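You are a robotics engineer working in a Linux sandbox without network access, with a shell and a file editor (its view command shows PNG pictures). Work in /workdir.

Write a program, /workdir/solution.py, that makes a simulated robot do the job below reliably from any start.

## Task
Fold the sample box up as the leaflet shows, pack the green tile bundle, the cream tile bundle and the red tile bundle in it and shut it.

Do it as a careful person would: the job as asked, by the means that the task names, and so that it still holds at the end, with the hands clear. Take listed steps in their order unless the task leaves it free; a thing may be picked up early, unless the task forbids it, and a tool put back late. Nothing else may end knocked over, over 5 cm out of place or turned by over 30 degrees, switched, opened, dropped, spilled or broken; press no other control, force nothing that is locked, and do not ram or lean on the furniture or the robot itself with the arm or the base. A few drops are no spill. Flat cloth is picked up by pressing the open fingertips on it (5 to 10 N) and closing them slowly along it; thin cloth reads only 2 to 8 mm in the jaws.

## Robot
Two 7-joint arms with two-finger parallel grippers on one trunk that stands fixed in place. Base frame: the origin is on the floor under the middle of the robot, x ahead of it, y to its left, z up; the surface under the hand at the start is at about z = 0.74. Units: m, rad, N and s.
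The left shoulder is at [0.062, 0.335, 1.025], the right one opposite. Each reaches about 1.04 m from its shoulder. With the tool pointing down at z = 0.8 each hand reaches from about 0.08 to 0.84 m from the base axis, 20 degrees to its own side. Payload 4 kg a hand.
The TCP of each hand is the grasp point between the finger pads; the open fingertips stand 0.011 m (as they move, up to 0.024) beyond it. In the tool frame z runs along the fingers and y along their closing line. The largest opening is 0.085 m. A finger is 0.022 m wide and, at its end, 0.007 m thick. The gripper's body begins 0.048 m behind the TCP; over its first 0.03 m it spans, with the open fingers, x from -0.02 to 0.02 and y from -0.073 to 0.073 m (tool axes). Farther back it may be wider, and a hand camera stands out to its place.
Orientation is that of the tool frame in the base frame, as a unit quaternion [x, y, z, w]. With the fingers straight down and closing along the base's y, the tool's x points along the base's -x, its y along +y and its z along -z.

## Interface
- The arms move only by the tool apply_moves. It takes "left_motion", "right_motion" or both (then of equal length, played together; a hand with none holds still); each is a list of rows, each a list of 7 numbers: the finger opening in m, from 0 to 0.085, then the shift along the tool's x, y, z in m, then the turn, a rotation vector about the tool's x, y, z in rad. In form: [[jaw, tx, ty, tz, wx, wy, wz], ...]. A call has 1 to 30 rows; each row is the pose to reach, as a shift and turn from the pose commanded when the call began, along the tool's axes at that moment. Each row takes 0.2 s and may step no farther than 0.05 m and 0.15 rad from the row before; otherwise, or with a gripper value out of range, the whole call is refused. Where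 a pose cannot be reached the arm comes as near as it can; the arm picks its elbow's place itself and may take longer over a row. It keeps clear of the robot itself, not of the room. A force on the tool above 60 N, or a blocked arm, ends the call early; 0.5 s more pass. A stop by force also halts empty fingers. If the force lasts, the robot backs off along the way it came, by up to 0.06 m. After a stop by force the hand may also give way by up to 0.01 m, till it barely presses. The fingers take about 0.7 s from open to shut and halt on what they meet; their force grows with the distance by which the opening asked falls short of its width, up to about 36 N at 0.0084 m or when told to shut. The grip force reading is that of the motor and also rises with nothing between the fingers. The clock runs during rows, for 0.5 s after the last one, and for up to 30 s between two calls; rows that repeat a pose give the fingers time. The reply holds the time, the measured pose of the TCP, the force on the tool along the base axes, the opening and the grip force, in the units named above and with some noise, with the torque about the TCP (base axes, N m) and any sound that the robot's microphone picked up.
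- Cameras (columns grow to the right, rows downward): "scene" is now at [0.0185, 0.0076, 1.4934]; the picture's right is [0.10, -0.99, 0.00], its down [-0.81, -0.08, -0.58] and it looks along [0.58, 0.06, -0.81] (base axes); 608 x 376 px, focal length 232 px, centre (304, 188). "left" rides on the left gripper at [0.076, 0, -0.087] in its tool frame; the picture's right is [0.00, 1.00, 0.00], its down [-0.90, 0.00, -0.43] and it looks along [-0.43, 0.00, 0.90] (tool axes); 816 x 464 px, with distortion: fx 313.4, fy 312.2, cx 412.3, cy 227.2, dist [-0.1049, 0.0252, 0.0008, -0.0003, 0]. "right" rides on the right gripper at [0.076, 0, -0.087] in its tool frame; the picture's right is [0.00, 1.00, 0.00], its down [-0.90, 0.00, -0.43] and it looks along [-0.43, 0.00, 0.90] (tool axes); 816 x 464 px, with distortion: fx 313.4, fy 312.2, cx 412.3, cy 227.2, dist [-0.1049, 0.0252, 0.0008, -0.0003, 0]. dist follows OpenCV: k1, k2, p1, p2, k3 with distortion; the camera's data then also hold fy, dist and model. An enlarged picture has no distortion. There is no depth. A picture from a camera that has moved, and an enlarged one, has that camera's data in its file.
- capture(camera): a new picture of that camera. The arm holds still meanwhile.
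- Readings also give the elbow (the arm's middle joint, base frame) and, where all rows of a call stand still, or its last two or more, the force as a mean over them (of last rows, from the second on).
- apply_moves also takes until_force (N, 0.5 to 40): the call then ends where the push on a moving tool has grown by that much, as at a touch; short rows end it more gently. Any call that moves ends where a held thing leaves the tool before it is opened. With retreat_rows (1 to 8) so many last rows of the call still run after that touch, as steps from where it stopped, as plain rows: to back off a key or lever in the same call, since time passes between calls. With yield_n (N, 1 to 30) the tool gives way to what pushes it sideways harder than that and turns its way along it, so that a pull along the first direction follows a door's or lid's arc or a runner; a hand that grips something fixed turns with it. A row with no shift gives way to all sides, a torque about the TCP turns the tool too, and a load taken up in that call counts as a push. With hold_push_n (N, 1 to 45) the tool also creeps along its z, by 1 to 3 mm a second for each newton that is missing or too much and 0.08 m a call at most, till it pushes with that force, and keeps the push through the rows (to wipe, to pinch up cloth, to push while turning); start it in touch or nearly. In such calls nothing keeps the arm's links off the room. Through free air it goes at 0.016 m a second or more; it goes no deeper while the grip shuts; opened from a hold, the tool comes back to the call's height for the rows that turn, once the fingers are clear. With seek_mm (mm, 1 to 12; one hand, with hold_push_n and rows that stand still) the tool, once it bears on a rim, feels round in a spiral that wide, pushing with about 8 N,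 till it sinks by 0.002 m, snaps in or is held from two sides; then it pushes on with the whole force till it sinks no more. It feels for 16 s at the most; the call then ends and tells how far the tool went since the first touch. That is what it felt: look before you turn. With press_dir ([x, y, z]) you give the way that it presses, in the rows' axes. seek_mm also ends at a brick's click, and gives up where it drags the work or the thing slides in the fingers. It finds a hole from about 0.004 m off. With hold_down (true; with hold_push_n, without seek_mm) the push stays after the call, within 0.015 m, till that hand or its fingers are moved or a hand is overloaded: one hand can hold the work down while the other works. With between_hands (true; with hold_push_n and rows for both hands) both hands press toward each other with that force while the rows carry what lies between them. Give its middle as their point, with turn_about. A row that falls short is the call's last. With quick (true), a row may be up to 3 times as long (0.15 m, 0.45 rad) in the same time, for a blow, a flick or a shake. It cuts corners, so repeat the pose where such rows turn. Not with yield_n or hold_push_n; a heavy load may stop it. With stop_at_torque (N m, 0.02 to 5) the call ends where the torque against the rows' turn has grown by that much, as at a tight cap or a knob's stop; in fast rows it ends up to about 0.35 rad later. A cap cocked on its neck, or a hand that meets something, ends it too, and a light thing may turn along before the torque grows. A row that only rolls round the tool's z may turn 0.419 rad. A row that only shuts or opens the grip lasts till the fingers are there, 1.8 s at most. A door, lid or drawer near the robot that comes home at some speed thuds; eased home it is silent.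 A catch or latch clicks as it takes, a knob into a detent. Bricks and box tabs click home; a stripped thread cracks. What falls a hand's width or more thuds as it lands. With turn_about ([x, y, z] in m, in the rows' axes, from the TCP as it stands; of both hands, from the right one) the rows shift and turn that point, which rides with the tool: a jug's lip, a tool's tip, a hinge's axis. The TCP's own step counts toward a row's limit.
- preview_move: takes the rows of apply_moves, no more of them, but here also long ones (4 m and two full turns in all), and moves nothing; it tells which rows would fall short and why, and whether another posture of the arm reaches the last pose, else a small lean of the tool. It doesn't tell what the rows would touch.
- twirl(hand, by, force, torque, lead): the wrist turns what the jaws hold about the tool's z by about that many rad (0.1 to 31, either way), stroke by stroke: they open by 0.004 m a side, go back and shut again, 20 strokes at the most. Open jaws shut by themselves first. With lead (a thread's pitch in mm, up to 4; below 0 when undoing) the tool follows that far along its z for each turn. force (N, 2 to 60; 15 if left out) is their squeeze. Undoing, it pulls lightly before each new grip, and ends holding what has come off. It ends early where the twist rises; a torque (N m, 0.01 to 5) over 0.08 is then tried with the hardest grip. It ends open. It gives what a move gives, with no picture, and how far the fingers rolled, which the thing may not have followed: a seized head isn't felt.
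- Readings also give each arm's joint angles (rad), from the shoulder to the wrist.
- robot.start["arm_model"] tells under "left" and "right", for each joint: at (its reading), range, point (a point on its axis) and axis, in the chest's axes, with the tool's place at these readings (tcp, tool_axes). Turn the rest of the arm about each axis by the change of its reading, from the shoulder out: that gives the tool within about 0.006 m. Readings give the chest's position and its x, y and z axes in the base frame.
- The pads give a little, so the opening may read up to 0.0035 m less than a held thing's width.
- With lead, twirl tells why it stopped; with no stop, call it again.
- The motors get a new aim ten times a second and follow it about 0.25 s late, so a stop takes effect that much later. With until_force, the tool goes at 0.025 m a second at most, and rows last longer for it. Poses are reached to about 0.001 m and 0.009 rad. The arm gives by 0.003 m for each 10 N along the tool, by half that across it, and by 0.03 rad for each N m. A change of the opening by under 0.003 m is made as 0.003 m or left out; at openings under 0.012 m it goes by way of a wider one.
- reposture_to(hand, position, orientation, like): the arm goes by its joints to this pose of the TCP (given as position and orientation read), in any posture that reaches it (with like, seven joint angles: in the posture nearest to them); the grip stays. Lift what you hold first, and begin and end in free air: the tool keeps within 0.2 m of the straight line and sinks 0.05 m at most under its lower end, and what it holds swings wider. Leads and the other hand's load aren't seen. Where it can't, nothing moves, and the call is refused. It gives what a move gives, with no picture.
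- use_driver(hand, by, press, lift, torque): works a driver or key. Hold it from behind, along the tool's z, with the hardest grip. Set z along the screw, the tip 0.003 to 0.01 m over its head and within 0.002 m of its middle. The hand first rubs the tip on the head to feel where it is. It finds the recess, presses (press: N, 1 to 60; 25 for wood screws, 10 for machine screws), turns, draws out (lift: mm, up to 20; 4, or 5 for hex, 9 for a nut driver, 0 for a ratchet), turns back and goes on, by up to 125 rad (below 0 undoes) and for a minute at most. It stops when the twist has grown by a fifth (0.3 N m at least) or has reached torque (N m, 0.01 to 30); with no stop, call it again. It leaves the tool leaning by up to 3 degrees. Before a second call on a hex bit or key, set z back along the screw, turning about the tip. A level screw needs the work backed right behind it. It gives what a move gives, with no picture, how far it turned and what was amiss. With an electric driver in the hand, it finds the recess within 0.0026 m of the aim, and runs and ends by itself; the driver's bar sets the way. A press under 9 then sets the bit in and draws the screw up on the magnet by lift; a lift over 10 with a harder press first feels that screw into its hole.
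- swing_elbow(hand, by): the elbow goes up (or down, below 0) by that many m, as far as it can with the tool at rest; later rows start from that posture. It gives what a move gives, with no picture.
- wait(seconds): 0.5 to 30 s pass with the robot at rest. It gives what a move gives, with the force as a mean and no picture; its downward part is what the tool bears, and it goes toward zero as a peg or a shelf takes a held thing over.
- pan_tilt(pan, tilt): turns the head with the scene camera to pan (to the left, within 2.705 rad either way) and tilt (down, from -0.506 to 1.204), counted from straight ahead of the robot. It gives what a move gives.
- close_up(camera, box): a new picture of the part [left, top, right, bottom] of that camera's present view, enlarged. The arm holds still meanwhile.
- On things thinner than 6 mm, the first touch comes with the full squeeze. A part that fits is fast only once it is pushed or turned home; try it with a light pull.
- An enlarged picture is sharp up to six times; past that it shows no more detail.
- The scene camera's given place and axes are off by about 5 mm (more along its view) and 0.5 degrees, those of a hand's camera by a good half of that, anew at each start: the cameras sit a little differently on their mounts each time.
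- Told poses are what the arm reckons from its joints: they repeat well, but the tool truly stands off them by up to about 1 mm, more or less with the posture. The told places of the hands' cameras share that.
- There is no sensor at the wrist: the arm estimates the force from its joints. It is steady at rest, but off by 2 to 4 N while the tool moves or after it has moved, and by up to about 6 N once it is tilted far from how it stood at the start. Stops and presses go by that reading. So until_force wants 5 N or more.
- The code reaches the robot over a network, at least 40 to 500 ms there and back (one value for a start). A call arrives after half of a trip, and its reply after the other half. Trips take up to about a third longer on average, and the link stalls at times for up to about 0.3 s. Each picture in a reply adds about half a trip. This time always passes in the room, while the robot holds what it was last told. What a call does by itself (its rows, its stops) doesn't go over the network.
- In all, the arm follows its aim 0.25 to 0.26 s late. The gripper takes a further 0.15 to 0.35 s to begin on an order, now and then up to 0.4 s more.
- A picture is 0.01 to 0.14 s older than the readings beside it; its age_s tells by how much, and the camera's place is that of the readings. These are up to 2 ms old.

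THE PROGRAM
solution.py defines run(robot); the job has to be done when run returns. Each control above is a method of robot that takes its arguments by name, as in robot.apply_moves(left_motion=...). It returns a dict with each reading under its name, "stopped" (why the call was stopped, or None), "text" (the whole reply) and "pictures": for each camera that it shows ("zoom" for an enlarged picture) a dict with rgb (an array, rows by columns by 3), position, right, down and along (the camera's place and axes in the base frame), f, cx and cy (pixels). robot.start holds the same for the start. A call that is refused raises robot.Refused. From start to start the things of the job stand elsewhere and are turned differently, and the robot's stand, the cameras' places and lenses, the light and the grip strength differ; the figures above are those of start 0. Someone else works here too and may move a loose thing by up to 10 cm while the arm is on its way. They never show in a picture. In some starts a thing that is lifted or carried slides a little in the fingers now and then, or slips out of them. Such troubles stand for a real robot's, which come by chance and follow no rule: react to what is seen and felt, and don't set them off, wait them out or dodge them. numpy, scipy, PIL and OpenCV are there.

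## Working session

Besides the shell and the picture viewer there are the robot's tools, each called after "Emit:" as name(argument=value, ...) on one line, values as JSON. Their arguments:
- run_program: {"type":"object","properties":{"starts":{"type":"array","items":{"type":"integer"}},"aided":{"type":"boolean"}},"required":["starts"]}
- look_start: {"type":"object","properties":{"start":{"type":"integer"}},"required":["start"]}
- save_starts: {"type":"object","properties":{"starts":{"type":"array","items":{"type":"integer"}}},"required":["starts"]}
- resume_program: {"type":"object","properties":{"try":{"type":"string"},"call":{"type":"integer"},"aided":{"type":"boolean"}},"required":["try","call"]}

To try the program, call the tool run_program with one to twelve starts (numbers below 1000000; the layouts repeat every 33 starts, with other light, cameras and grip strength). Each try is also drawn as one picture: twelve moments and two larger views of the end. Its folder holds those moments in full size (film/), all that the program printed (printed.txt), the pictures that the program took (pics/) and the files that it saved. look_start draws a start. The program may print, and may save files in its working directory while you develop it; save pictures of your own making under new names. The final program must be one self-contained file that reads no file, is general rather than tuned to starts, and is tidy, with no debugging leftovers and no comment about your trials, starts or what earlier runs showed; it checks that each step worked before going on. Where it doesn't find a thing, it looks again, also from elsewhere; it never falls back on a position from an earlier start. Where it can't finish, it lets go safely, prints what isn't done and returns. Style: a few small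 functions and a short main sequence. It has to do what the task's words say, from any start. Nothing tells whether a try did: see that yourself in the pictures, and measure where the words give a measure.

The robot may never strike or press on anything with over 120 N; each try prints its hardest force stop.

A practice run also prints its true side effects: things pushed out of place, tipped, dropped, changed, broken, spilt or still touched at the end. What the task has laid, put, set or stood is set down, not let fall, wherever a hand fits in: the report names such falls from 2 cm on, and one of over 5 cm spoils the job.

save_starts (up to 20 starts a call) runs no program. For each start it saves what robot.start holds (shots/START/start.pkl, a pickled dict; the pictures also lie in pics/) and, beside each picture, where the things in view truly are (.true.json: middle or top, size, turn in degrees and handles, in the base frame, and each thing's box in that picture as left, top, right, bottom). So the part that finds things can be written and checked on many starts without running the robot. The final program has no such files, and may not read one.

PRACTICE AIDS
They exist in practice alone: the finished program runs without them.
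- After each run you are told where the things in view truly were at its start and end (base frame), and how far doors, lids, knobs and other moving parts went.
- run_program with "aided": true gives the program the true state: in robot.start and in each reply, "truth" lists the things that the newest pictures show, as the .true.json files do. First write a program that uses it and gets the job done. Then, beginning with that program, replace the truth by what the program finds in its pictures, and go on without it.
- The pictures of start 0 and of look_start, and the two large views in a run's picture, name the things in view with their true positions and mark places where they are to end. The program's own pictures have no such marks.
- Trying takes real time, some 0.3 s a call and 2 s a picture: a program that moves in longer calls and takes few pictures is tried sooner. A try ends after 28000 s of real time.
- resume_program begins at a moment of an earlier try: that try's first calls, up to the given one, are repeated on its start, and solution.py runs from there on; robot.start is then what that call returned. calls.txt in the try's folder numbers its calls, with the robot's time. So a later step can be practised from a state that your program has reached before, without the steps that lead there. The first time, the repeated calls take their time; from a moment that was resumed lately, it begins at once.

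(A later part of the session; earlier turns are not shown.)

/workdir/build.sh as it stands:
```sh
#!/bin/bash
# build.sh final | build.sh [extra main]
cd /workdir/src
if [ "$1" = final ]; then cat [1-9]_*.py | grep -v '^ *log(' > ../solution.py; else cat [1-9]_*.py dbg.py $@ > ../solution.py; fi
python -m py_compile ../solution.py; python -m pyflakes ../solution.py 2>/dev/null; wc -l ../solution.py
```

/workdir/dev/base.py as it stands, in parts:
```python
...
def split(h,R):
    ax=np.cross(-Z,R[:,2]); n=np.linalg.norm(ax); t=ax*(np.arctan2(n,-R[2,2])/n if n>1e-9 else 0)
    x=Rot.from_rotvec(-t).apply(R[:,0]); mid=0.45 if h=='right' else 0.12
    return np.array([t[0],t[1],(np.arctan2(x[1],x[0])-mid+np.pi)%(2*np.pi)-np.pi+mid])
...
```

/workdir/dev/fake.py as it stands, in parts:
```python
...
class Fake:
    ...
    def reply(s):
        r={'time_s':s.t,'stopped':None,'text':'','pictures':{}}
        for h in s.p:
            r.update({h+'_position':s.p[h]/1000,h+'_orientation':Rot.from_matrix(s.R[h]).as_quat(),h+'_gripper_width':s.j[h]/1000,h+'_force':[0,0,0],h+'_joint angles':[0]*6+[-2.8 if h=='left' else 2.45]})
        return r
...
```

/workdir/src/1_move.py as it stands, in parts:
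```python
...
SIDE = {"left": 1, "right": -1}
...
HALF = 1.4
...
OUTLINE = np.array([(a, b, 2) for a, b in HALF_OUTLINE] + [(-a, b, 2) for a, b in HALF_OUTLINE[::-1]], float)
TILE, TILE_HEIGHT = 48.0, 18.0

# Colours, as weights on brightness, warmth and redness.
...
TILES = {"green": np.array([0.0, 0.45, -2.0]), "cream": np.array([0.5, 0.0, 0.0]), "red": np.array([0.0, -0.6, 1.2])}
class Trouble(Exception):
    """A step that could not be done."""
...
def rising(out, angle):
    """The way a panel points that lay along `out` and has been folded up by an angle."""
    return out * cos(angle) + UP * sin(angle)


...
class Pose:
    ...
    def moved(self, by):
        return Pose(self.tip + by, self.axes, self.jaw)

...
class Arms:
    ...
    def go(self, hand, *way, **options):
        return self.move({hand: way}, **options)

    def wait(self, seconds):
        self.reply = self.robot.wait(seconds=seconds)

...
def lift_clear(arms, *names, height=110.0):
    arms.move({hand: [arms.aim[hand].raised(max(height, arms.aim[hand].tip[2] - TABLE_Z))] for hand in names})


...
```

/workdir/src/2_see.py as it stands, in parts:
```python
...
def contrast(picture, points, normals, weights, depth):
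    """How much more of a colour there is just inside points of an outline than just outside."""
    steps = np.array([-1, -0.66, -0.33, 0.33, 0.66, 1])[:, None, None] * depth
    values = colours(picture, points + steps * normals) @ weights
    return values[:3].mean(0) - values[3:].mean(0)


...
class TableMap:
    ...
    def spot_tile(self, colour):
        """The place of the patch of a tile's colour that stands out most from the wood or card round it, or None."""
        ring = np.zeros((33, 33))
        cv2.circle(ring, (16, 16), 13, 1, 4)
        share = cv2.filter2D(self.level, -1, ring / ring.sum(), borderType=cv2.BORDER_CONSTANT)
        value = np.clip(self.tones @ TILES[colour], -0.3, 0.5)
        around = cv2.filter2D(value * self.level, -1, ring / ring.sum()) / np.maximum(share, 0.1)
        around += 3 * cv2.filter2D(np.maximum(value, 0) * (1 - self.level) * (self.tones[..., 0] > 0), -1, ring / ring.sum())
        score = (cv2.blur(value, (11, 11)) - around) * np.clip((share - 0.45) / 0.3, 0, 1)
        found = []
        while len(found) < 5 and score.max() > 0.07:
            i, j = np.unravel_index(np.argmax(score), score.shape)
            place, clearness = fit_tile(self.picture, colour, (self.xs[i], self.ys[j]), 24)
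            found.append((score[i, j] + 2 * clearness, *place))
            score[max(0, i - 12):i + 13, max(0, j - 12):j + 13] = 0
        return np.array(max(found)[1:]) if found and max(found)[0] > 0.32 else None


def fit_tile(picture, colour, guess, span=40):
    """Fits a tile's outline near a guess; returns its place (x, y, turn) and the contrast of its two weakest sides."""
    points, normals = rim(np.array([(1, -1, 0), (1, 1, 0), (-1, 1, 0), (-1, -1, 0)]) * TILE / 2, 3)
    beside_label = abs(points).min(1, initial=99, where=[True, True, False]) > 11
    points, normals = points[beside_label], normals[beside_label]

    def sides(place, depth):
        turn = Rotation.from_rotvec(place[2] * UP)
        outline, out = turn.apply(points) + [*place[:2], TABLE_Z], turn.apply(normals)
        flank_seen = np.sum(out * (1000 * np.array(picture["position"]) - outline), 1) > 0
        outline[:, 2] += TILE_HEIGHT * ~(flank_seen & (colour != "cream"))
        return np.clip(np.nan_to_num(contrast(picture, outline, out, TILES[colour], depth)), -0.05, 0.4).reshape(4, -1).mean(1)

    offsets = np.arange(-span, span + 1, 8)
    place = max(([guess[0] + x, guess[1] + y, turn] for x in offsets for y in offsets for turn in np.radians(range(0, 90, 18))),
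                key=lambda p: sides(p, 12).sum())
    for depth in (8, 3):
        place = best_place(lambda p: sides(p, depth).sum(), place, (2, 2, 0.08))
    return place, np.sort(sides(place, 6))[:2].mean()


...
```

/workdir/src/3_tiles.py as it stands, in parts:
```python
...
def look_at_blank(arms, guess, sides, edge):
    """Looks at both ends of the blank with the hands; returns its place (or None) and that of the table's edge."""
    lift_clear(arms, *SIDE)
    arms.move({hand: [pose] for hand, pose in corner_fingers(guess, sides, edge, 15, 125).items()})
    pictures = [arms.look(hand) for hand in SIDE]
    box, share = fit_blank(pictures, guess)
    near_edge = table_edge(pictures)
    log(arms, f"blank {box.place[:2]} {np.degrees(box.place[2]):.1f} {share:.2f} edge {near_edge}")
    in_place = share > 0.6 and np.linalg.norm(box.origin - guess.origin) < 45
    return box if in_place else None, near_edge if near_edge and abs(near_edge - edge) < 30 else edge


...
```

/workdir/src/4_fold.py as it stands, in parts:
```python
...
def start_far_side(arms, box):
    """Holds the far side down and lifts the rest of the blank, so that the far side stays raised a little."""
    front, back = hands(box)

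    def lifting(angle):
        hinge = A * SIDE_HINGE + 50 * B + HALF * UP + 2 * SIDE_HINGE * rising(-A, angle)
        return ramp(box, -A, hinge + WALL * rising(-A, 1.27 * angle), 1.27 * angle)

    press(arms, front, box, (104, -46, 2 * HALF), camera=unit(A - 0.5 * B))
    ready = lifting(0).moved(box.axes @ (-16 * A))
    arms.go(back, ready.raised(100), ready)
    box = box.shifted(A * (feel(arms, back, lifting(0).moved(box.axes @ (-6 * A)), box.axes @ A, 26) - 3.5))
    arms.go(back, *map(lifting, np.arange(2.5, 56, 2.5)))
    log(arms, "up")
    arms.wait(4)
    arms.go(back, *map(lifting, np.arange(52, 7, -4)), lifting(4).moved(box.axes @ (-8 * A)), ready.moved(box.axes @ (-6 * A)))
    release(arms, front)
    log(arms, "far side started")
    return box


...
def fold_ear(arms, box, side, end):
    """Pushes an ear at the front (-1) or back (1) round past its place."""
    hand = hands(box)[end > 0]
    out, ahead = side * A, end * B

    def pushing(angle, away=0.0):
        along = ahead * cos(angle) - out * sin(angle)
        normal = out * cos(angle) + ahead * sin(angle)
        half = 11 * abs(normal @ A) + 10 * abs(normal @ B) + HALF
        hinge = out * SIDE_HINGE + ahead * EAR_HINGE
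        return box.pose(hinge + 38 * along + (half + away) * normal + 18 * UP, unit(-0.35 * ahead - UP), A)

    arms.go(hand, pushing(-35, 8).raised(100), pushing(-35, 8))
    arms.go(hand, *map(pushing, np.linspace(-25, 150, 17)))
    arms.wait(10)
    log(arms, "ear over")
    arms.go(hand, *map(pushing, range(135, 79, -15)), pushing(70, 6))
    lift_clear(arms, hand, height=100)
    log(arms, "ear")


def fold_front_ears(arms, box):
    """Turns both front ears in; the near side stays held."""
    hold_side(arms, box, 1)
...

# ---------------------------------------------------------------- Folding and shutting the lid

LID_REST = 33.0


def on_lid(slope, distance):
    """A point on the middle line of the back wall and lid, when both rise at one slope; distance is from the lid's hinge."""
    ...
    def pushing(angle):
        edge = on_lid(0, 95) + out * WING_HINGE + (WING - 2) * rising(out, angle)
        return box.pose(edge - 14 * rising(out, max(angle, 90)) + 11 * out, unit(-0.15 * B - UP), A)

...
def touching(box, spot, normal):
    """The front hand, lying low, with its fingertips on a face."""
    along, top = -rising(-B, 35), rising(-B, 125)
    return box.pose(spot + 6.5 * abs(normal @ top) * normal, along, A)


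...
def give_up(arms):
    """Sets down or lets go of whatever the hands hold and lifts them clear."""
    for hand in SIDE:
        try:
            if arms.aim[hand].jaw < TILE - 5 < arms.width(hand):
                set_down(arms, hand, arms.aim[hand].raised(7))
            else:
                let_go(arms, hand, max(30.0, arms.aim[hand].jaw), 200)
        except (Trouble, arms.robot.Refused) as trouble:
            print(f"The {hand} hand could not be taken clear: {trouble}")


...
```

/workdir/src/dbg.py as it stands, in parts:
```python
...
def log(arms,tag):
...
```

```bash
cd /workdir; python - <<'E'
p='/workdir/src/4_fold.py'
s=open(p).read()
old='''    arms.wait(10)
    log(arms, "ear over")
    arms.go(hand, *map(pushing, range(135, 79, -15)), pushing(70, 6))
    lift_clear(arms, hand, height=100)
    log(arms, "ear")
'''
new='''    arms.wait(10)
    log(arms, "ear over")
    caught = min(np.linalg.norm(arms.reply[name + "_force"]) for name in SIDE) > 9
    arms.go(hand, *map(pushing, range(135, 79, -15)), pushing(70, 6))
    lift_clear(arms, hand, height=100)
    log(arms, "ear")
    if caught:
        raise Trouble("an ear is caught and does not turn in")
'''
assert old in s
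s=s.replace(old,new)
s=s.replace("max(30.0, arms.aim[hand].jaw), 200)","max(30.0, arms.aim[hand].jaw), 280)")
open(p,'w').write(s)
p='/workdir/src/3_tiles.py'
s=open(p).read()
s=s.replace("abs(near_edge - edge) < 30","abs(near_edge - edge) < 45")
open(p,'w').write(s)
E
./build.sh
```

```text
1202 ../solution.py
```

Emit:
run_program(starts=[33,37,38,39,41,48,50,52], aided=true)

```text
start 33: the program ran to its end; ended at 626 s after 241 calls; force stops 0; side effects: none; picture: runs/047_start33/film.png
truly, at the start (base frame, m): sample box middle [0.551, 0.044, 0.741], turned 148.0 degrees; green tile bundle middle [0.548, 0.461, 0.749], turned -99.0 degrees; sample box inside top [0.55, 0.042, 0.743], turned 148.0 degrees; cream tile bundle middle [0.664, 0.295, 0.749], turned 109.0 degrees; red tile bundle middle [0.703, -0.345, 0.749], turned -168.0 degrees; sample box right front ear middle [0.519, 0.196, 0.741], turned to -0.0 degrees (shut 90.0, open 0.0); sample box inner wall middle [0.64, 0.188, 0.741], turned to 0.0 degrees (shut 90.0, open 0.0); sample box wall top middle [0.625, 0.164, 0.741], turned to -0.0 degrees (shut 90.0, open 0.0); sample box lid middle [0.436, -0.143, 0.741], turned to 0.0 degrees (shut 90.0, open 0.0); sample box front wall middle [0.61, 0.139, 0.741], turned to -0.0 degrees (shut 90.0, open 0.0); sample box right lid wing middle [0.352, -0.095, 0.741], turned to 0.0 degrees (shut 90.0, open 0.0); sample box left lid wing middle [0.516, -0.196, 0.741], turned to 0.0 degrees (shut 90.0, open 0.0); sample box back wall middle [0.492, -0.052, 0.741], turned to -0.0 degrees (shut 90.0, open 0.0); sample box lid flap middle [0.382, -0.23, 0.741], turned to 0.0 degrees (shut 90.0, open 0.0); sample box right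 side middle [0.459, 0.1, 0.741], turned to -0.0 degrees (shut 90.0, open 0.0); sample box right back ear middle [0.401, 0.005, 0.741], turned to 0.0 degrees (shut 90.0, open 0.0)
truly, at the end (base frame, m): sample box middle [0.42, 0.071, 0.741], turned -180.0 degrees; green tile bundle middle [0.446, 0.093, 0.752], turned -90.0 degrees; sample box inside top [0.42, 0.069, 0.743], turned -180.0 degrees; cream tile bundle middle [0.385, 0.092, 0.752], turned 90.0 degrees
truly, parts that move: sample box right front ear turns from 90 (shut) to 0 (open) degrees: -0 at the start, -36 to 146.6 on the way, 89.6 at the end; sample box inner wall turns from 90 (shut) to 0 (open) degrees: 0 at the start, 0 to 107.8 on the way, 88.8 at the end; sample box wall top turns from 90 (shut) to 0 (open) degrees: -0 at the start, -0 to 98.2 on the way, 90.4 at the end; sample box lid turns from 90 (shut) to 0 (open) degrees: 0 at the start, -2.1 to 93.7 on the way, 93.7 at the end; sample box front wall turns from 90 (shut) to 0 (open) degrees: -0 at the start, -0 to 90.5 on the way, 89.4 at the end; sample box right lid wing turns from 90 (shut) to 0 (open) degrees: 0 at the start, 0 to 159.8 on the way, 95.6 at the end; sample box left lid wing turns from 90 (shut) to 0 (open) degrees: 0 at the start, 0 to 159.1 on the way, 94.9 at the end; sample box back wall turns from 90 (shut) to 0 (open) degrees: -0 at the start, -1.8 to 90.5 on the way, 87.6 at the end
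The box is folded, packed and shut.

start 37: the program ran to its end; ended at 632 s after 248 calls; force stops 0; side effects: none; picture: runs/047_start37/film.png
truly, at the start (base frame, m): sample box middle [0.542, 0.135, 0.741], turned 170.0 degrees; green tile bundle middle [0.569, 0.418, 0.749], turned 132.0 degrees; sample box inside top [0.541, 0.133, 0.743], turned 170.0 degrees; cream tile bundle middle [0.633, 0.523, 0.749], turned 109.0 degrees; red tile bundle middle [0.621, -0.32, 0.749], turned -107.0 degrees; sample box right back ear middle [0.417, 0.044, 0.741], turned to 0.0 degrees (shut 90.0, open 0.0); sample box right lid wing middle [0.407, -0.067, 0.741], turned to 0.0 degrees (shut 90.0, open 0.0); sample box lid middle [0.503, -0.081, 0.741], turned to 0.0 degrees (shut 90.0, open 0.0); sample box back wall middle [0.522, 0.025, 0.741], turned to -0.0 degrees (shut 90.0, open 0.0); sample box inner wall middle [0.571, 0.302, 0.741], turned to -0.0 degrees (shut 90.0, open 0.0); sample box right side middle [0.436, 0.154, 0.741], turned to -0.0 degrees (shut 90.0, open 0.0); sample box wall top middle [0.566, 0.274, 0.741], turned to -0.0 degrees (shut 90.0, open 0.0); sample box front wall middle [0.561, 0.246, 0.741], turned to -0.0 degrees (shut 90.0, open 0.0); sample box right front ear middle [0.456, 0.265, 0.741], turned to -0.0 degrees (shut 90.0, open 0.0); sample box lid flap middle [0.485, -0.182, 0.741], turned to 0.0 degrees (shut 90.0, open 0.0); sample box left lid wing middle [0.598, -0.101, 0.741], turned to 0.0 degrees (shut 90.0, open 0.0)
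truly, at the end (base frame, m): sample box middle [0.473, 0.072, 0.741], turned 180.0 degrees; green tile bundle middle [0.504, 0.095, 0.752], turned 90.0 degrees; sample box inside top [0.473, 0.071, 0.743], turned 180.0 degrees; cream tile bundle middle [0.443, 0.095, 0.752], turned 91.0 degrees
truly, parts that move: sample box right back ear turns from 90 (shut) to 0 (open) degrees: 0 at the start, -28.2 to 146.7 on the way, 89.5 at the end; sample box right lid wing turns from 90 (shut) to 0 (open) degrees: 0 at the start, 0 to 161.6 on the way, 94.8 at the end; sample box lid turns from 90 (shut) to 0 (open) degrees: 0 at the start, -1.7 to 93.8 on the way, 93.8 at the end; sample box back wall turns from 90 (shut) to 0 (open) degrees: -0 at the start, -0 to 90.5 on the way, 88 at the end; sample box inner wall turns from 90 (shut) to 0 (open) degrees: -0 at the start, -0 to 107.2 on the way, 91.5 at the end; sample box right side turns from 90 (shut) to 0 (open) degrees: -0 at the start, -0.6 to 146.9 on the way, 89.5 at the end; sample box wall top turns from 90 (shut) to 0 (open) degrees: -0 at the start, -0 to 98.1 on the way, 87.7 at the end; sample box front wall turns from 90 (shut) to 0 (open) degrees: -0 at the start, -0 to 90.6 on the way, 89.4 at the end
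The box is folded, packed and shut.

start 38: the program ran to its end; ended at 672 s after 273 calls; force stops 0; side effects: none; picture: runs/047_start38/film.png
truly, at the start (base frame, m): sample box middle [0.659, -0.008, 0.741], turned 3.0 degrees; green tile bundle middle [0.6, 0.468, 0.749], turned -20.0 degrees; sample box inside top [0.659, -0.006, 0.743], turned 3.0 degrees; cream tile bundle middle [0.745, 0.443, 0.749], turned -166.0 degrees; red tile bundle middle [0.773, -0.304, 0.749], turned -90.0 degrees; sample box lid flap middle [0.645, 0.314, 0.741], turned to 0.0 degrees (shut 90.0, open 0.0); sample box left lid wing middle [0.553, 0.211, 0.741], turned to 0.0 degrees (shut 90.0, open 0.0); sample box left front ear middle [0.557, -0.125, 0.741], turned to -0.0 degrees (shut 90.0, open 0.0); sample box left side middle [0.552, -0.012, 0.741], turned to -0.0 degrees (shut 90.0, open 0.0); sample box lid middle [0.65, 0.212, 0.741], turned to 0.0 degrees (shut 90.0, open 0.0); sample box left back ear middle [0.548, 0.099, 0.741], turned to 0.0 degrees (shut 90.0, open 0.0); sample box front wall middle [0.664, -0.12, 0.741], turned to -0.0 degrees (shut 90.0, open 0.0); sample box wall top middle [0.666, -0.149, 0.741], turned to -0.0 degrees (shut 90.0, open 0.0); sample box inner wall middle [0.667, -0.177, 0.741], turned to -0.0 degrees (shut 90.0, open 0.0); sample box right lid wing middle [0.746, 0.219, 0.741], turned to 0.0 degrees (shut 90.0, open 0.0); sample box back wall middle [0.654, 0.105, 0.741], turned to -0.0 degrees (shut 90.0, open 0.0)
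truly, at the end (base frame, m): sample box middle [0.523, -0.071, 0.741], turned 0.0 degrees; green tile bundle middle [0.552, -0.093, 0.752], turned 0.0 degrees; sample box inside top [0.523, -0.069, 0.743], turned 0.0 degrees; cream tile bundle middle [0.49, -0.093, 0.752], turned 180.0 degrees
truly, parts that move: sample box lid flap turns from 90 (shut) to 0 (open) degrees: 0 at the start, 0 to 100.1 on the way, 85.1 at the end; sample box left lid wing turns from 90 (shut) to 0 (open) degrees: 0 at the start, -0.1 to 159.7 on the way, 94.6 at the end; sample box left front ear turns from 90 (shut) to 0 (open) degrees: -0 at the start, -31.9 to 145.6 on the way, 89.6 at the end; sample box left side turns from 90 (shut) to 0 (open) degrees: -0 at the start, -0.1 to 147.7 on the way, 89.5 at the end; sample box lid turns from 90 (shut) to 0 (open) degrees: 0 at the start, -2.1 to 94.6 on the way, 94.6 at the end; sample box left back ear turns from 90 (shut) to 0 (open) degrees: 0 at the start, -31.8 to 146.2 on the way, 89.5 at the end; sample box front wall turns from 90 (shut) to 0 (open) degrees: -0 at the start, -0 to 90.6 on the way, 89.4 at the end; sample box wall top turns from 90 (shut) to 0 (open) degrees: -0 at the start, -0 to 98.1 on the way, 88.5 at the end
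The box is folded, packed and shut.

start 39: the program ran to its end; ended at 723 s after 274 calls; force stops 0; side effects: none; picture: runs/047_start39/film.png
truly, at the start (base frame, m): sample box middle [0.6, 0.118, 0.741], turned -167.0 degrees; green tile bundle middle [0.602, 0.345, 0.749], turned -165.0 degrees; sample box inside top [0.601, 0.116, 0.743], turned -167.0 degrees; cream tile bundle middle [0.812, 0.347, 0.749], turned 64.0 degrees; red tile bundle middle [0.645, -0.297, 0.749], turned 133.0 degrees; sample box right lid wing middle [0.554, -0.121, 0.741], turned to 0.0 degrees (shut 90.0, open 0.0); sample box right back ear middle [0.52, -0.015, 0.741], turned to 0.0 degrees (shut 90.0, open 0.0); sample box lid middle [0.648, -0.096, 0.741], turned to 0.0 degrees (shut 90.0, open 0.0); sample box lid flap middle [0.67, -0.196, 0.741], turned to 0.0 degrees (shut 90.0, open 0.0); sample box right front ear middle [0.471, 0.204, 0.741], turned to -0.0 degrees (shut 90.0, open 0.0); sample box inner wall middle [0.563, 0.283, 0.741], turned to -0.0 degrees (shut 90.0, open 0.0); sample box wall top middle [0.57, 0.256, 0.741], turned to -0.0 degrees (shut 90.0, open 0.0); sample box front wall middle [0.576, 0.227, 0.741], turned to -0.0 degrees (shut 90.0, open 0.0); sample box back wall middle [0.625, 0.008, 0.741], turned to -0.0 degrees (shut 90.0, open 0.0); sample box left lid wing middle [0.743, -0.078, 0.741], turned to 0.0 degrees (shut 90.0, open 0.0); sample box right side middle [0.496, 0.095, 0.741], turned to -0.0 degrees (shut 90.0, open 0.0)
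truly, at the end (base frame, m): sample box middle [0.525, 0.071, 0.741], turned -180.0 degrees; green tile bundle middle [0.553, 0.094, 0.752], turned -180.0 degrees; sample box inside top [0.525, 0.069, 0.743], turned -180.0 degrees; cream tile bundle middle [0.493, 0.093, 0.752], turned 90.0 degrees
truly, parts that move: sample box right lid wing turns from 90 (shut) to 0 (open) degrees: 0 at the start, -0.1 to 161.5 on the way, 94.6 at the end; sample box right back ear turns from 90 (shut) to 0 (open) degrees: 0 at the start, -35.4 to 144.2 on the way, 89.5 at the end; sample box lid turns from 90 (shut) to 0 (open) degrees: 0 at the start, -1.7 to 94.6 on the way, 94.6 at the end; sample box lid flap turns from 90 (shut) to 0 (open) degrees: 0 at the start, 0 to 100.3 on the way, 85.1 at the end; sample box right front ear turns from 90 (shut) to 0 (open) degrees: -0 at the start, -35.4 to 147.4 on the way, 89.6 at the end; sample box inner wall turns from 90 (shut) to 0 (open) degrees: -0 at the start, -0 to 106.8 on the way, 91.3 at the end; sample box wall top turns from 90 (shut) to 0 (open) degrees: -0 at the start, -0 to 98.1 on the way, 87.9 at the end; sample box front wall turns from 90 (shut) to 0 (open) degrees: -0 at the start, -0 to 90.6 on the way, 89.4 at the end
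The box is folded, packed and shut.

start 41: the program ran to its end; ended at 655 s after 270 calls; force stops 0; side effects: none; picture: runs/047_start41/film.png
truly, at the start (base frame, m): sample box middle [0.601, 0.153, 0.741], turned 172.0 degrees; green tile bundle middle [0.594, 0.399, 0.749], turned 60.0 degrees; sample box inside top [0.601, 0.151, 0.743], turned 172.0 degrees; cream tile bundle middle [0.787, 0.341, 0.749], turned 2.0 degrees; red tile bundle middle [0.587, -0.241, 0.749], turned -177.0 degrees; sample box right front ear middle [0.51, 0.279, 0.741], turned to -0.0 degrees (shut 90.0, open 0.0); sample box inner wall middle [0.623, 0.321, 0.741], turned to -0.0 degrees (shut 90.0, open 0.0); sample box wall top middle [0.62, 0.293, 0.741], turned to -0.0 degrees (shut 90.0, open 0.0); sample box front wall middle [0.616, 0.264, 0.741], turned to -0.0 degrees (shut 90.0, open 0.0); sample box right lid wing middle [0.476, -0.055, 0.741], turned to 0.0 degrees (shut 90.0, open 0.0); sample box right side middle [0.495, 0.167, 0.741], turned to -0.0 degrees (shut 90.0, open 0.0); sample box right back ear middle [0.48, 0.056, 0.741], turned to 0.0 degrees (shut 90.0, open 0.0); sample box left front ear middle [0.722, 0.25, 0.741], turned to -0.0 degrees (shut 90.0, open 0.0); sample box lid middle [0.572, -0.064, 0.741], turned to 0.0 degrees (shut 90.0, open 0.0); sample box lid flap middle [0.558, -0.166, 0.741], turned to 0.0 degrees (shut 90.0, open 0.0); sample box back wall middle [0.586, 0.042, 0.741], turned to -0.0 degrees (shut 90.0, open 0.0)
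truly, at the end (base frame, m): sample box middle [0.526, 0.071, 0.741], turned 180.0 degrees; green tile bundle middle [0.557, 0.092, 0.752], turned 90.0 degrees; sample box inside top [0.526, 0.069, 0.743], turned 180.0 degrees; cream tile bundle middle [0.496, 0.092, 0.752], turned 1.0 degrees
truly, parts that move: sample box right front ear turns from 90 (shut) to 0 (open) degrees: -0 at the start, -28 to 144.9 on the way, 89.6 at the end; sample box inner wall turns from 90 (shut) to 0 (open) degrees: -0 at the start, -0 to 107.9 on the way, 92.9 at the end; sample box wall top turns from 90 (shut) to 0 (open) degrees: -0 at the start, -0 to 98 on the way, 86.3 at the end; sample box front wall turns from 90 (shut) to 0 (open) degrees: -0 at the start, -0 to 90.6 on the way, 89.4 at the end; sample box right lid wing turns from 90 (shut) to 0 (open) degrees: 0 at the start, 0 to 161.7 on the way, 94.7 at the end; sample box right side turns from 90 (shut) to 0 (open) degrees: -0 at the start, -0 to 146.8 on the way, 89.4 at the end; sample box right back ear turns from 90 (shut) to 0 (open) degrees: 0 at the start, -27.9 to 147.1 on the way, 89.5 at the end; sample box left front ear turns from 90 (shut) to 0 (open) degrees: -0 at the start, -23.9 to 144.4 on the way, 89.6 at the end
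The box is folded, packed and shut.

start 48: the program ran to its end; ended at 694 s after 262 calls; force stops 0; side effects: none; picture: runs/047_start48/film.png
truly, at the start (base frame, m): sample box middle [0.543, -0.088, 0.741], turned 150.0 degrees; green tile bundle middle [0.507, 0.207, 0.749], turned -96.0 degrees; sample box inside top [0.542, -0.09, 0.743], turned 150.0 degrees; cream tile bundle middle [0.588, 0.288, 0.749], turned -66.0 degrees; red tile bundle middle [0.598, -0.533, 0.749], turned 40.0 degrees; sample box back wall middle [0.487, -0.186, 0.741], turned to -0.0 degrees (shut 90.0, open 0.0); sample box left back ear middle [0.58, -0.239, 0.741], turned to 0.0 degrees (shut 90.0, open 0.0); sample box lid middle [0.433, -0.278, 0.741], turned to 0.0 degrees (shut 90.0, open 0.0); sample box left lid wing middle [0.515, -0.33, 0.741], turned to 0.0 degrees (shut 90.0, open 0.0); sample box right back ear middle [0.394, -0.132, 0.741], turned to 0.0 degrees (shut 90.0, open 0.0); sample box right front ear middle [0.507, 0.063, 0.741], turned to -0.0 degrees (shut 90.0, open 0.0); sample box right lid wing middle [0.348, -0.233, 0.741], turned to 0.0 degrees (shut 90.0, open 0.0); sample box left side middle [0.636, -0.142, 0.741], turned to -0.0 degrees (shut 90.0, open 0.0); sample box right side middle [0.45, -0.035, 0.741], turned to -0.0 degrees (shut 90.0, open 0.0); sample box lid flap middle [0.382, -0.367, 0.741], turned to 0.0 degrees (shut 90.0, open 0.0); sample box wall top middle [0.614, 0.034, 0.741], turned to -0.0 degrees (shut 90.0, open 0.0)
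truly, at the end (base frame, m): sample box middle [0.416, 0.071, 0.741], turned -180.0 degrees; green tile bundle middle [0.443, 0.092, 0.752], turned -90.0 degrees; sample box inside top [0.416, 0.069, 0.743], turned -180.0 degrees; cream tile bundle middle [0.383, 0.091, 0.752], turned -89.0 degrees
truly, parts that move: sample box back wall turns from 90 (shut) to 0 (open) degrees: -0 at the start, -1.7 to 90.5 on the way, 87.7 at the end; sample box left back ear turns from 90 (shut) to 0 (open) degrees: 0 at the start, -31.3 to 145.7 on the way, 89.5 at the end; sample box lid turns from 90 (shut) to 0 (open) degrees: 0 at the start, -2.4 to 94.4 on the way, 94.4 at the end; sample box left lid wing turns from 90 (shut) to 0 (open) degrees: 0 at the start, -0.1 to 157.5 on the way, 93.7 at the end; sample box right back ear turns from 90 (shut) to 0 (open) degrees: 0 at the start, -35.4 to 147.8 on the way, 89.5 at the end; sample box right front ear turns from 90 (shut) to 0 (open) degrees: -0 at the start, -35.4 to 145.6 on the way, 89.6 at the end; sample box right lid wing turns from 90 (shut) to 0 (open) degrees: 0 at the start, -0.1 to 160.6 on the way, 95.6 at the end; sample box left side turns from 90 (shut) to 0 (open) degrees: -0 at the start, -0 to 147.6 on the way, 89.5 at the end
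The box is folded, packed and shut.

start 50: the program ran to its end; ended at 677 s after 271 calls; force stops 0; side effects: none; picture: runs/047_start50/film.png
truly, at the start (base frame, m): sample box middle [0.54, 0.127, 0.741], turned -173.0 degrees; green tile bundle middle [0.548, 0.365, 0.749], turned -149.0 degrees; sample box inside top [0.54, 0.125, 0.743], turned -173.0 degrees; cream tile bundle middle [0.645, 0.355, 0.749], turned 58.0 degrees; red tile bundle middle [0.424, -0.441, 0.749], turned -126.0 degrees; sample box right lid wing middle [0.472, -0.106, 0.741], turned to 0.0 degrees (shut 90.0, open 0.0); sample box right back ear middle [0.448, 0.003, 0.741], turned to 0.0 degrees (shut 90.0, open 0.0); sample box lid middle [0.567, -0.091, 0.741], turned to 0.0 degrees (shut 90.0, open 0.0); sample box back wall middle [0.554, 0.015, 0.741], turned to -0.0 degrees (shut 90.0, open 0.0); sample box inner wall middle [0.518, 0.295, 0.741], turned to -0.0 degrees (shut 90.0, open 0.0); sample box wall top middle [0.522, 0.267, 0.741], turned to -0.0 degrees (shut 90.0, open 0.0); sample box right side middle [0.433, 0.113, 0.741], turned to -0.0 degrees (shut 90.0, open 0.0); sample box lid flap middle [0.58, -0.192, 0.741], turned to 0.0 degrees (shut 90.0, open 0.0); sample box front wall middle [0.526, 0.238, 0.741], turned to -0.0 degrees (shut 90.0, open 0.0); sample box right front ear middle [0.42, 0.225, 0.741], turned to -0.0 degrees (shut 90.0, open 0.0); sample box left lid wing middle [0.664, -0.082, 0.741], turned to 0.0 degrees (shut 90.0, open 0.0)
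truly, at the end (base frame, m): sample box middle [0.425, 0.071, 0.741], turned -180.0 degrees; green tile bundle middle [0.453, 0.094, 0.752], turned -179.0 degrees; sample box inside top [0.425, 0.07, 0.743], turned -180.0 degrees; cream tile bundle middle [0.391, 0.092, 0.752], turned 91.0 degrees
truly, parts that move: sample box right lid wing turns from 90 (shut) to 0 (open) degrees: 0 at the start, 0 to 160.2 on the way, 95.1 at the end; sample box right back ear turns from 90 (shut) to 0 (open) degrees: 0 at the start, -41.3 to 147.8 on the way, 89.5 at the end; sample box lid turns from 90 (shut) to 0 (open) degrees: 0 at the start, -1.7 to 94.3 on the way, 94.3 at the end; sample box back wall turns from 90 (shut) to 0 (open) degrees: -0 at the start, -1.7 to 90.5 on the way, 87.7 at the end; sample box inner wall turns from 90 (shut) to 0 (open) degrees: -0 at the start, -0 to 108.4 on the way, 89.3 at the end; sample box wall top turns from 90 (shut) to 0 (open) degrees: -0 at the start, -0 to 98.3 on the way, 89.9 at the end; sample box right side turns from 90 (shut) to 0 (open) degrees: -0 at the start, -0.2 to 149.9 on the way, 89.7 at the end; sample box lid flap turns from 90 (shut) to 0 (open) degrees: 0 at the start, 0 to 101 on the way, 85.5 at the end
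The box is folded, packed and shut.

start 52: the program ran to its end; ended at 678 s after 245 calls; force stops 0; side effects: none; picture: runs/047_start52/film.png
truly, at the start (base frame, m): sample box middle [0.52, -0.004, 0.741], turned 169.0 degrees; green tile bundle middle [0.467, 0.259, 0.749], turned -129.0 degrees; sample box inside top [0.52, -0.005, 0.743], turned 169.0 degrees; cream tile bundle middle [0.558, 0.342, 0.749], turned 95.0 degrees; red tile bundle middle [0.404, -0.498, 0.749], turned 159.0 degrees; sample box lid middle [0.477, -0.219, 0.741], turned to 0.0 degrees (shut 90.0, open 0.0); sample box left lid wing middle [0.571, -0.241, 0.741], turned to 0.0 degrees (shut 90.0, open 0.0); sample box back wall middle [0.498, -0.114, 0.741], turned to -0.0 degrees (shut 90.0, open 0.0); sample box lid flap middle [0.456, -0.319, 0.741], turned to 0.0 degrees (shut 90.0, open 0.0); sample box right lid wing middle [0.381, -0.203, 0.741], turned to 0.0 degrees (shut 90.0, open 0.0); sample box left back ear middle [0.603, -0.135, 0.741], turned to 0.0 degrees (shut 90.0, open 0.0); sample box right back ear middle [0.393, -0.092, 0.741], turned to 0.0 degrees (shut 90.0, open 0.0); sample box inner wall middle [0.554, 0.163, 0.741], turned to -0.0 degrees (shut 90.0, open 0.0); sample box right front ear middle [0.438, 0.128, 0.741], turned to -0.0 degrees (shut 90.0, open 0.0); sample box wall top middle [0.548, 0.135, 0.741], turned to -0.0 degrees (shut 90.0, open 0.0); sample box front wall middle [0.543, 0.106, 0.741], turned to -0.0 degrees (shut 90.0, open 0.0)
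truly, at the end (base frame, m): sample box middle [0.423, 0.07, 0.741], turned -180.0 degrees; green tile bundle middle [0.455, 0.092, 0.752], turned -90.0 degrees; sample box inside top [0.423, 0.068, 0.743], turned -180.0 degrees; cream tile bundle middle [0.393, 0.092, 0.752], turned 90.0 degrees
truly, parts that move: sample box lid turns from 90 (shut) to 0 (open) degrees: 0 at the start, -2.2 to 94.4 on the way, 94.4 at the end; sample box left lid wing turns from 90 (shut) to 0 (open) degrees: 0 at the start, 0 to 157.9 on the way, 94.3 at the end; sample box back wall turns from 90 (shut) to 0 (open) degrees: -0 at the start, -1.7 to 90.5 on the way, 87.7 at the end; sample box lid flap turns from 90 (shut) to 0 (open) degrees: 0 at the start, 0 to 100.7 on the way, 85.3 at the end; sample box right lid wing turns from 90 (shut) to 0 (open) degrees: 0 at the start, 0 to 160.6 on the way, 95.9 at the end; sample box left back ear turns from 90 (shut) to 0 (open) degrees: 0 at the start, -27.9 to 146.1 on the way, 89.5 at the end; sample box right back ear turns from 90 (shut) to 0 (open) degrees: 0 at the start, -38.2 to 145.4 on the way, 89.5 at the end; sample box inner wall turns from 90 (shut) to 0 (open) degrees: -0 at the start, -0 to 108.1 on the way, 89.4 at the end
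The box is folded, packed and shut.
```

```bash
cd /workdir; for d in runs/047_*; do echo "$(basename $d) $(grep -E ' up: BW|far side|carry stopped|squeezed|short|slope' $d/log.txt | sed -E 's/@\[[^]]*\]//g; s/^[0-9]+ //; s/(FW|LFE|RFE|LS|RS|IW|WT)=-?[0-9]+//g; s/ +/ /g' | tr '\n' '|' | cut -c1-260)"; done; ./build.sh final; grep -nE "log|truth|debug|start [0-9]|trial|pickle|open\(" solution.py; python - <<'E'
import ast,collections
src=open('/workdir/solution.py').read(); t=ast.parse(src)
names=collections.Counter(n.id for n in ast.walk(t) if isinstance(n,ast.Name) and isinstance(n.ctx,ast.Load))
attrs=collections.Counter(n.attr for n in ast.walk(t) if isinstance(n,ast.Attribute) and isinstance(n.ctx,ast.Load))
for n in ast.walk(t):
    if isinstance(n,(ast.FunctionDef,ast.ClassDef)) and not names[n.name] and not attrs[n.name]: print('unused def',n.name)
    if isinstance(n,ast.FunctionDef):
        st={x.id for x in ast.walk(n) if isinstance(x,ast.Name) and isinstance(x.ctx,ast.Store)}|{a.arg for a in n.args.args}
        ld={x.id for x in ast.walk(n) if isinstance(x,ast.Name) and isinstance(x.ctx,ast.Load)}
        if st-ld-{'_','self'}: print(n.name,st-ld-{'_'})
for n in t.body:
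    if isinstance(n,ast.Assign):
        for x in ast.walk(n.targets[0]):
            if isinstance(x,ast.Name) and not names[x.id]: print('unused const',x.id)
print(max(map(len,src.split('\n'))), sum(len(l)>120 for l in src.split('\n')))
E
```

```text
047_start33 up: BW=14 F23/5|far side started: BW=-0 |squeezed 9.2: |carry stopped 37.6:|lid up: BW=73 LID=5|lid 85 short 0.4: BW=89 LID=85 FL=93|lid 93 short 0.6: LID=93 FL=87|shut, slope -1.0:|
047_start37 up: BW=15 F21/5|far side started: BW=1 |squeezed 9.2: |lid up: BW=71 LID=5|lid 85 short 0.5: LID=86 FL=92|lid 93 short 0.8: BW=88 LID=93 FL=87|shut, slope 1.0:|
047_start38 up: BW=14 F3/18|far side started: BW=0 |squeezed 9.2: |lid 85 short 0.0: BW=89 LID=86 FL=93|lid 93 short -0.0: LID=94 FL=86|shut, slope -1.0:|
047_start39 up: BW=14 F21/5|far side started: BW=0 |squeezed 9.2: RBE=-17 |carry stopped 38.3:|lid up: BW=72 LID=5|lid 85 short 0.3: BW=90 LID=86 FL=93 F2/7|lid 93 short 0.7: BW=88 LID=94 FL=85|shut, slope 1.0:|
047_start41 up: BW=13 F20/4|far side started: BW=0 |squeezed 9.2: |lid up: BW=72 LID=5|lid 85 short 1.3: BW=88 LID=84 FL=93|lid 93 short 1.7: LID=92 FL=88|shut, slope 1.0:|
047_start48 up: BW=15 F23/6|far side started: BW=0 |squeezed 9.3: |lid up: BW=73 LID=5|lid 85 short 1.1: BW=88 LID=86 FL=92|lid 93 short 0.6: LID=94 FL=85|shut, slope -1.0:|
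047_start50 up: BW=15 F23/5|far side started: BW=0 |squeezed 9.3: |lid up: BW=72 LID=5|lid 85 short 0.4: LID=87 FL=91|lid 93 short 0.3: LID=94 FL=86|shut, slope 0.0:|
047_start52 up: BW=15 F24/5|far side started: BW=-0 |squeezed 9.3: |lid up: BW=73 LID=5|lid 85 short 1.2: BW=88 LID=85 FL=93|lid 93 short 0.8: LID=93 FL=88|shut, slope -3.0:|
1127 ../solution.py
306:    """Brightness, warmth and redness (as logarithms) at a grid of points; NaN where they are not seen."""
309:    red, green, blue = np.moveaxis(np.log(rgb + 12), -1, 0)
unused def run
unused def __init__
unused def __init__
unused def __init__
unused def __init__
unused def __init__
128 7
```

```bash
cd /workdir; awk 'length>120 {print FILENAME": "FNR": "$0}' src/[1-4]_*.py
```

```text
src/1_move.py: 136:             count = max(1, int(np.ceil(max((np.linalg.norm(goal.tcp - here.tcp) + 12 * angle) / step, angle / turn) - 1e-6)))
src/2_see.py: 129:         around += 3 * cv2.filter2D(np.maximum(value, 0) * (1 - self.level) * (self.tones[..., 0] > 0), -1, ring / ring.sum())
src/2_see.py: 151:         return np.clip(np.nan_to_num(contrast(picture, outline, out, TILES[colour], depth)), -0.05, 0.4).reshape(4, -1).mean(1)
src/2_see.py: 154:     place = max(([guess[0] + x, guess[1] + y, turn] for x in offsets for y in offsets for turn in np.radians(range(0, 90, 18))),
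src/4_fold.py: 35:     arms.go(back, *map(lifting, np.arange(52, 7, -4)), lifting(4).moved(box.axes @ (-8 * A)), ready.moved(box.axes @ (-6 * A)))
src/4_fold.py: 219:     """A point on the middle line of the back wall and lid, when both rise at one slope; distance is from the lid's hinge."""
src/4_fold.py: 299:     return touching(box, hinge + np.interp(angle, [60, 100], [30, 24]) * rising(B, 90 + lid + angle) + HALF * normal, normal)
```

```bash
cd /workdir; cp -r src src_backup_047; python - <<'E'
def sub(p,old,new):
    s=open(p).read(); assert s.count(old)==1,(p,old); open(p,'w').write(s.replace(old,new))
sub('src/1_move.py',"""            count = max(1, int(np.ceil(max((np.linalg.norm(goal.tcp - here.tcp) + 12 * angle) / step, angle / turn) - 1e-6)))
""","""            length = np.linalg.norm(goal.tcp - here.tcp) + 12 * angle
            count = max(1, int(np.ceil(max(length / step, angle / turn) - 1e-6)))
""")
sub('src/2_see.py',"""        share = cv2.filter2D(self.level, -1, ring / ring.sum(), borderType=cv2.BORDER_CONSTANT)
""","""        ring /= ring.sum()
        share = cv2.filter2D(self.level, -1, ring, borderType=cv2.BORDER_CONSTANT)
""")
sub('src/2_see.py',"value * self.level, -1, ring / ring.sum())","value * self.level, -1, ring)")
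sub('src/2_see.py',"(self.tones[..., 0] > 0), -1, ring / ring.sum())","(self.tones[..., 0] > 0), -1, ring)")
sub('src/2_see.py',"""        return np.clip(np.nan_to_num(contrast(picture, outline, out, TILES[colour], depth)), -0.05, 0.4).reshape(4, -1).mean(1)
""","""        edges = np.nan_to_num(contrast(picture, outline, out, TILES[colour], depth))
        return np.clip(edges, -0.05, 0.4).reshape(4, -1).mean(1)
""")
sub('src/2_see.py',"""    offsets = np.arange(-span, span + 1, 8)
    place = max(([guess[0] + x, guess[1] + y, turn] for x in offsets for y in offsets for turn in np.radians(range(0, 90, 18))),
""","""    offsets, turns = np.arange(-span, span + 1, 8), np.radians(range(0, 90, 18))
    place = max(([guess[0] + x, guess[1] + y, turn] for x in offsets for y in offsets for turn in turns),
""")
sub('src/4_fold.py',"""np.arange(52, 7, -4)), lifting(4).moved(box.axes @ (-8 * A)), ready.moved(box.axes @ (-6 * A)))
""","""np.arange(52, 7, -4)), lifting(4).moved(box.axes @ (-8 * A)),
            ready.moved(box.axes @ (-6 * A)))
""")
sub('src/4_fold.py','''"""A point on the middle line of the back wall and lid, when both rise at one slope; distance is from the lid's hinge."""''',
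'''"""The point at a distance from the lid's hinge on its middle line, when back wall and lid rise at one slope."""''')
sub('src/4_fold.py',"""    return touching(box, hinge + np.interp(angle, [60, 100], [30, 24]) * rising(B, 90 + lid + angle) + HALF * normal, normal)
""","""    spot = hinge + np.interp(angle, [60, 100], [30, 24]) * rising(B, 90 + lid + angle)
    return touching(box, spot + HALF * normal, normal)
""")
sub('src/4_fold.py','''"""Holds the far side down and lifts the rest of the blank, so that the far side stays raised a little."""
''','''"""Holds the far side down and lifts the rest of the blank, so that the far side stays raised a little.

    It is held near its front end, so that the blank can rock instead of bending the back wall.
    """
''')
sub('src/4_fold.py','''LID_REST = 33.0


''','')
sub('src/4_fold.py','''# ---------------------------------------------------------------- Folding and shutting the lid

def on_lid''','''# ---------------------------------------------------------------- Folding and shutting the lid


def on_lid''')
sub('src/1_move.py','''TILE, TILE_HEIGHT = 48.0, 18.0
''','''LID_REST = 33.0  # The slope to which the back wall springs back after it has been stood up.
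TILE, TILE_HEIGHT = 48.0, 18.0
''')
E
./build.sh final; awk 'length>120' solution.py | wc -l; md5sum solution.py; python -c "import solution"; grep -n "#" solution.py | cut -c1-130
```

```text
1134 ../solution.py
0
f94442091d63e306851fee429214bbbf  solution.py
18:# The blank, measured from the middle of its floor to the middle of the card's thickness.
26:LID_REST = 33.0  # The slope to which the back wall springs back after it has been stood up.
29:# Colours, as weights on brightness, warmth and redness.
65:# ---------------------------------------------------------------- Moving
289:# ---------------------------------------------------------------- Seeing
503:# ---------------------------------------------------------------- Tiles
659:# ---------------------------------------------------------------- Bringing the blank to the table's edge
740:# ---------------------------------------------------------------- Folding the tray
939:# ---------------------------------------------------------------- Folding and shutting the lid
1102:# ---------------------------------------------------------------- The job
```

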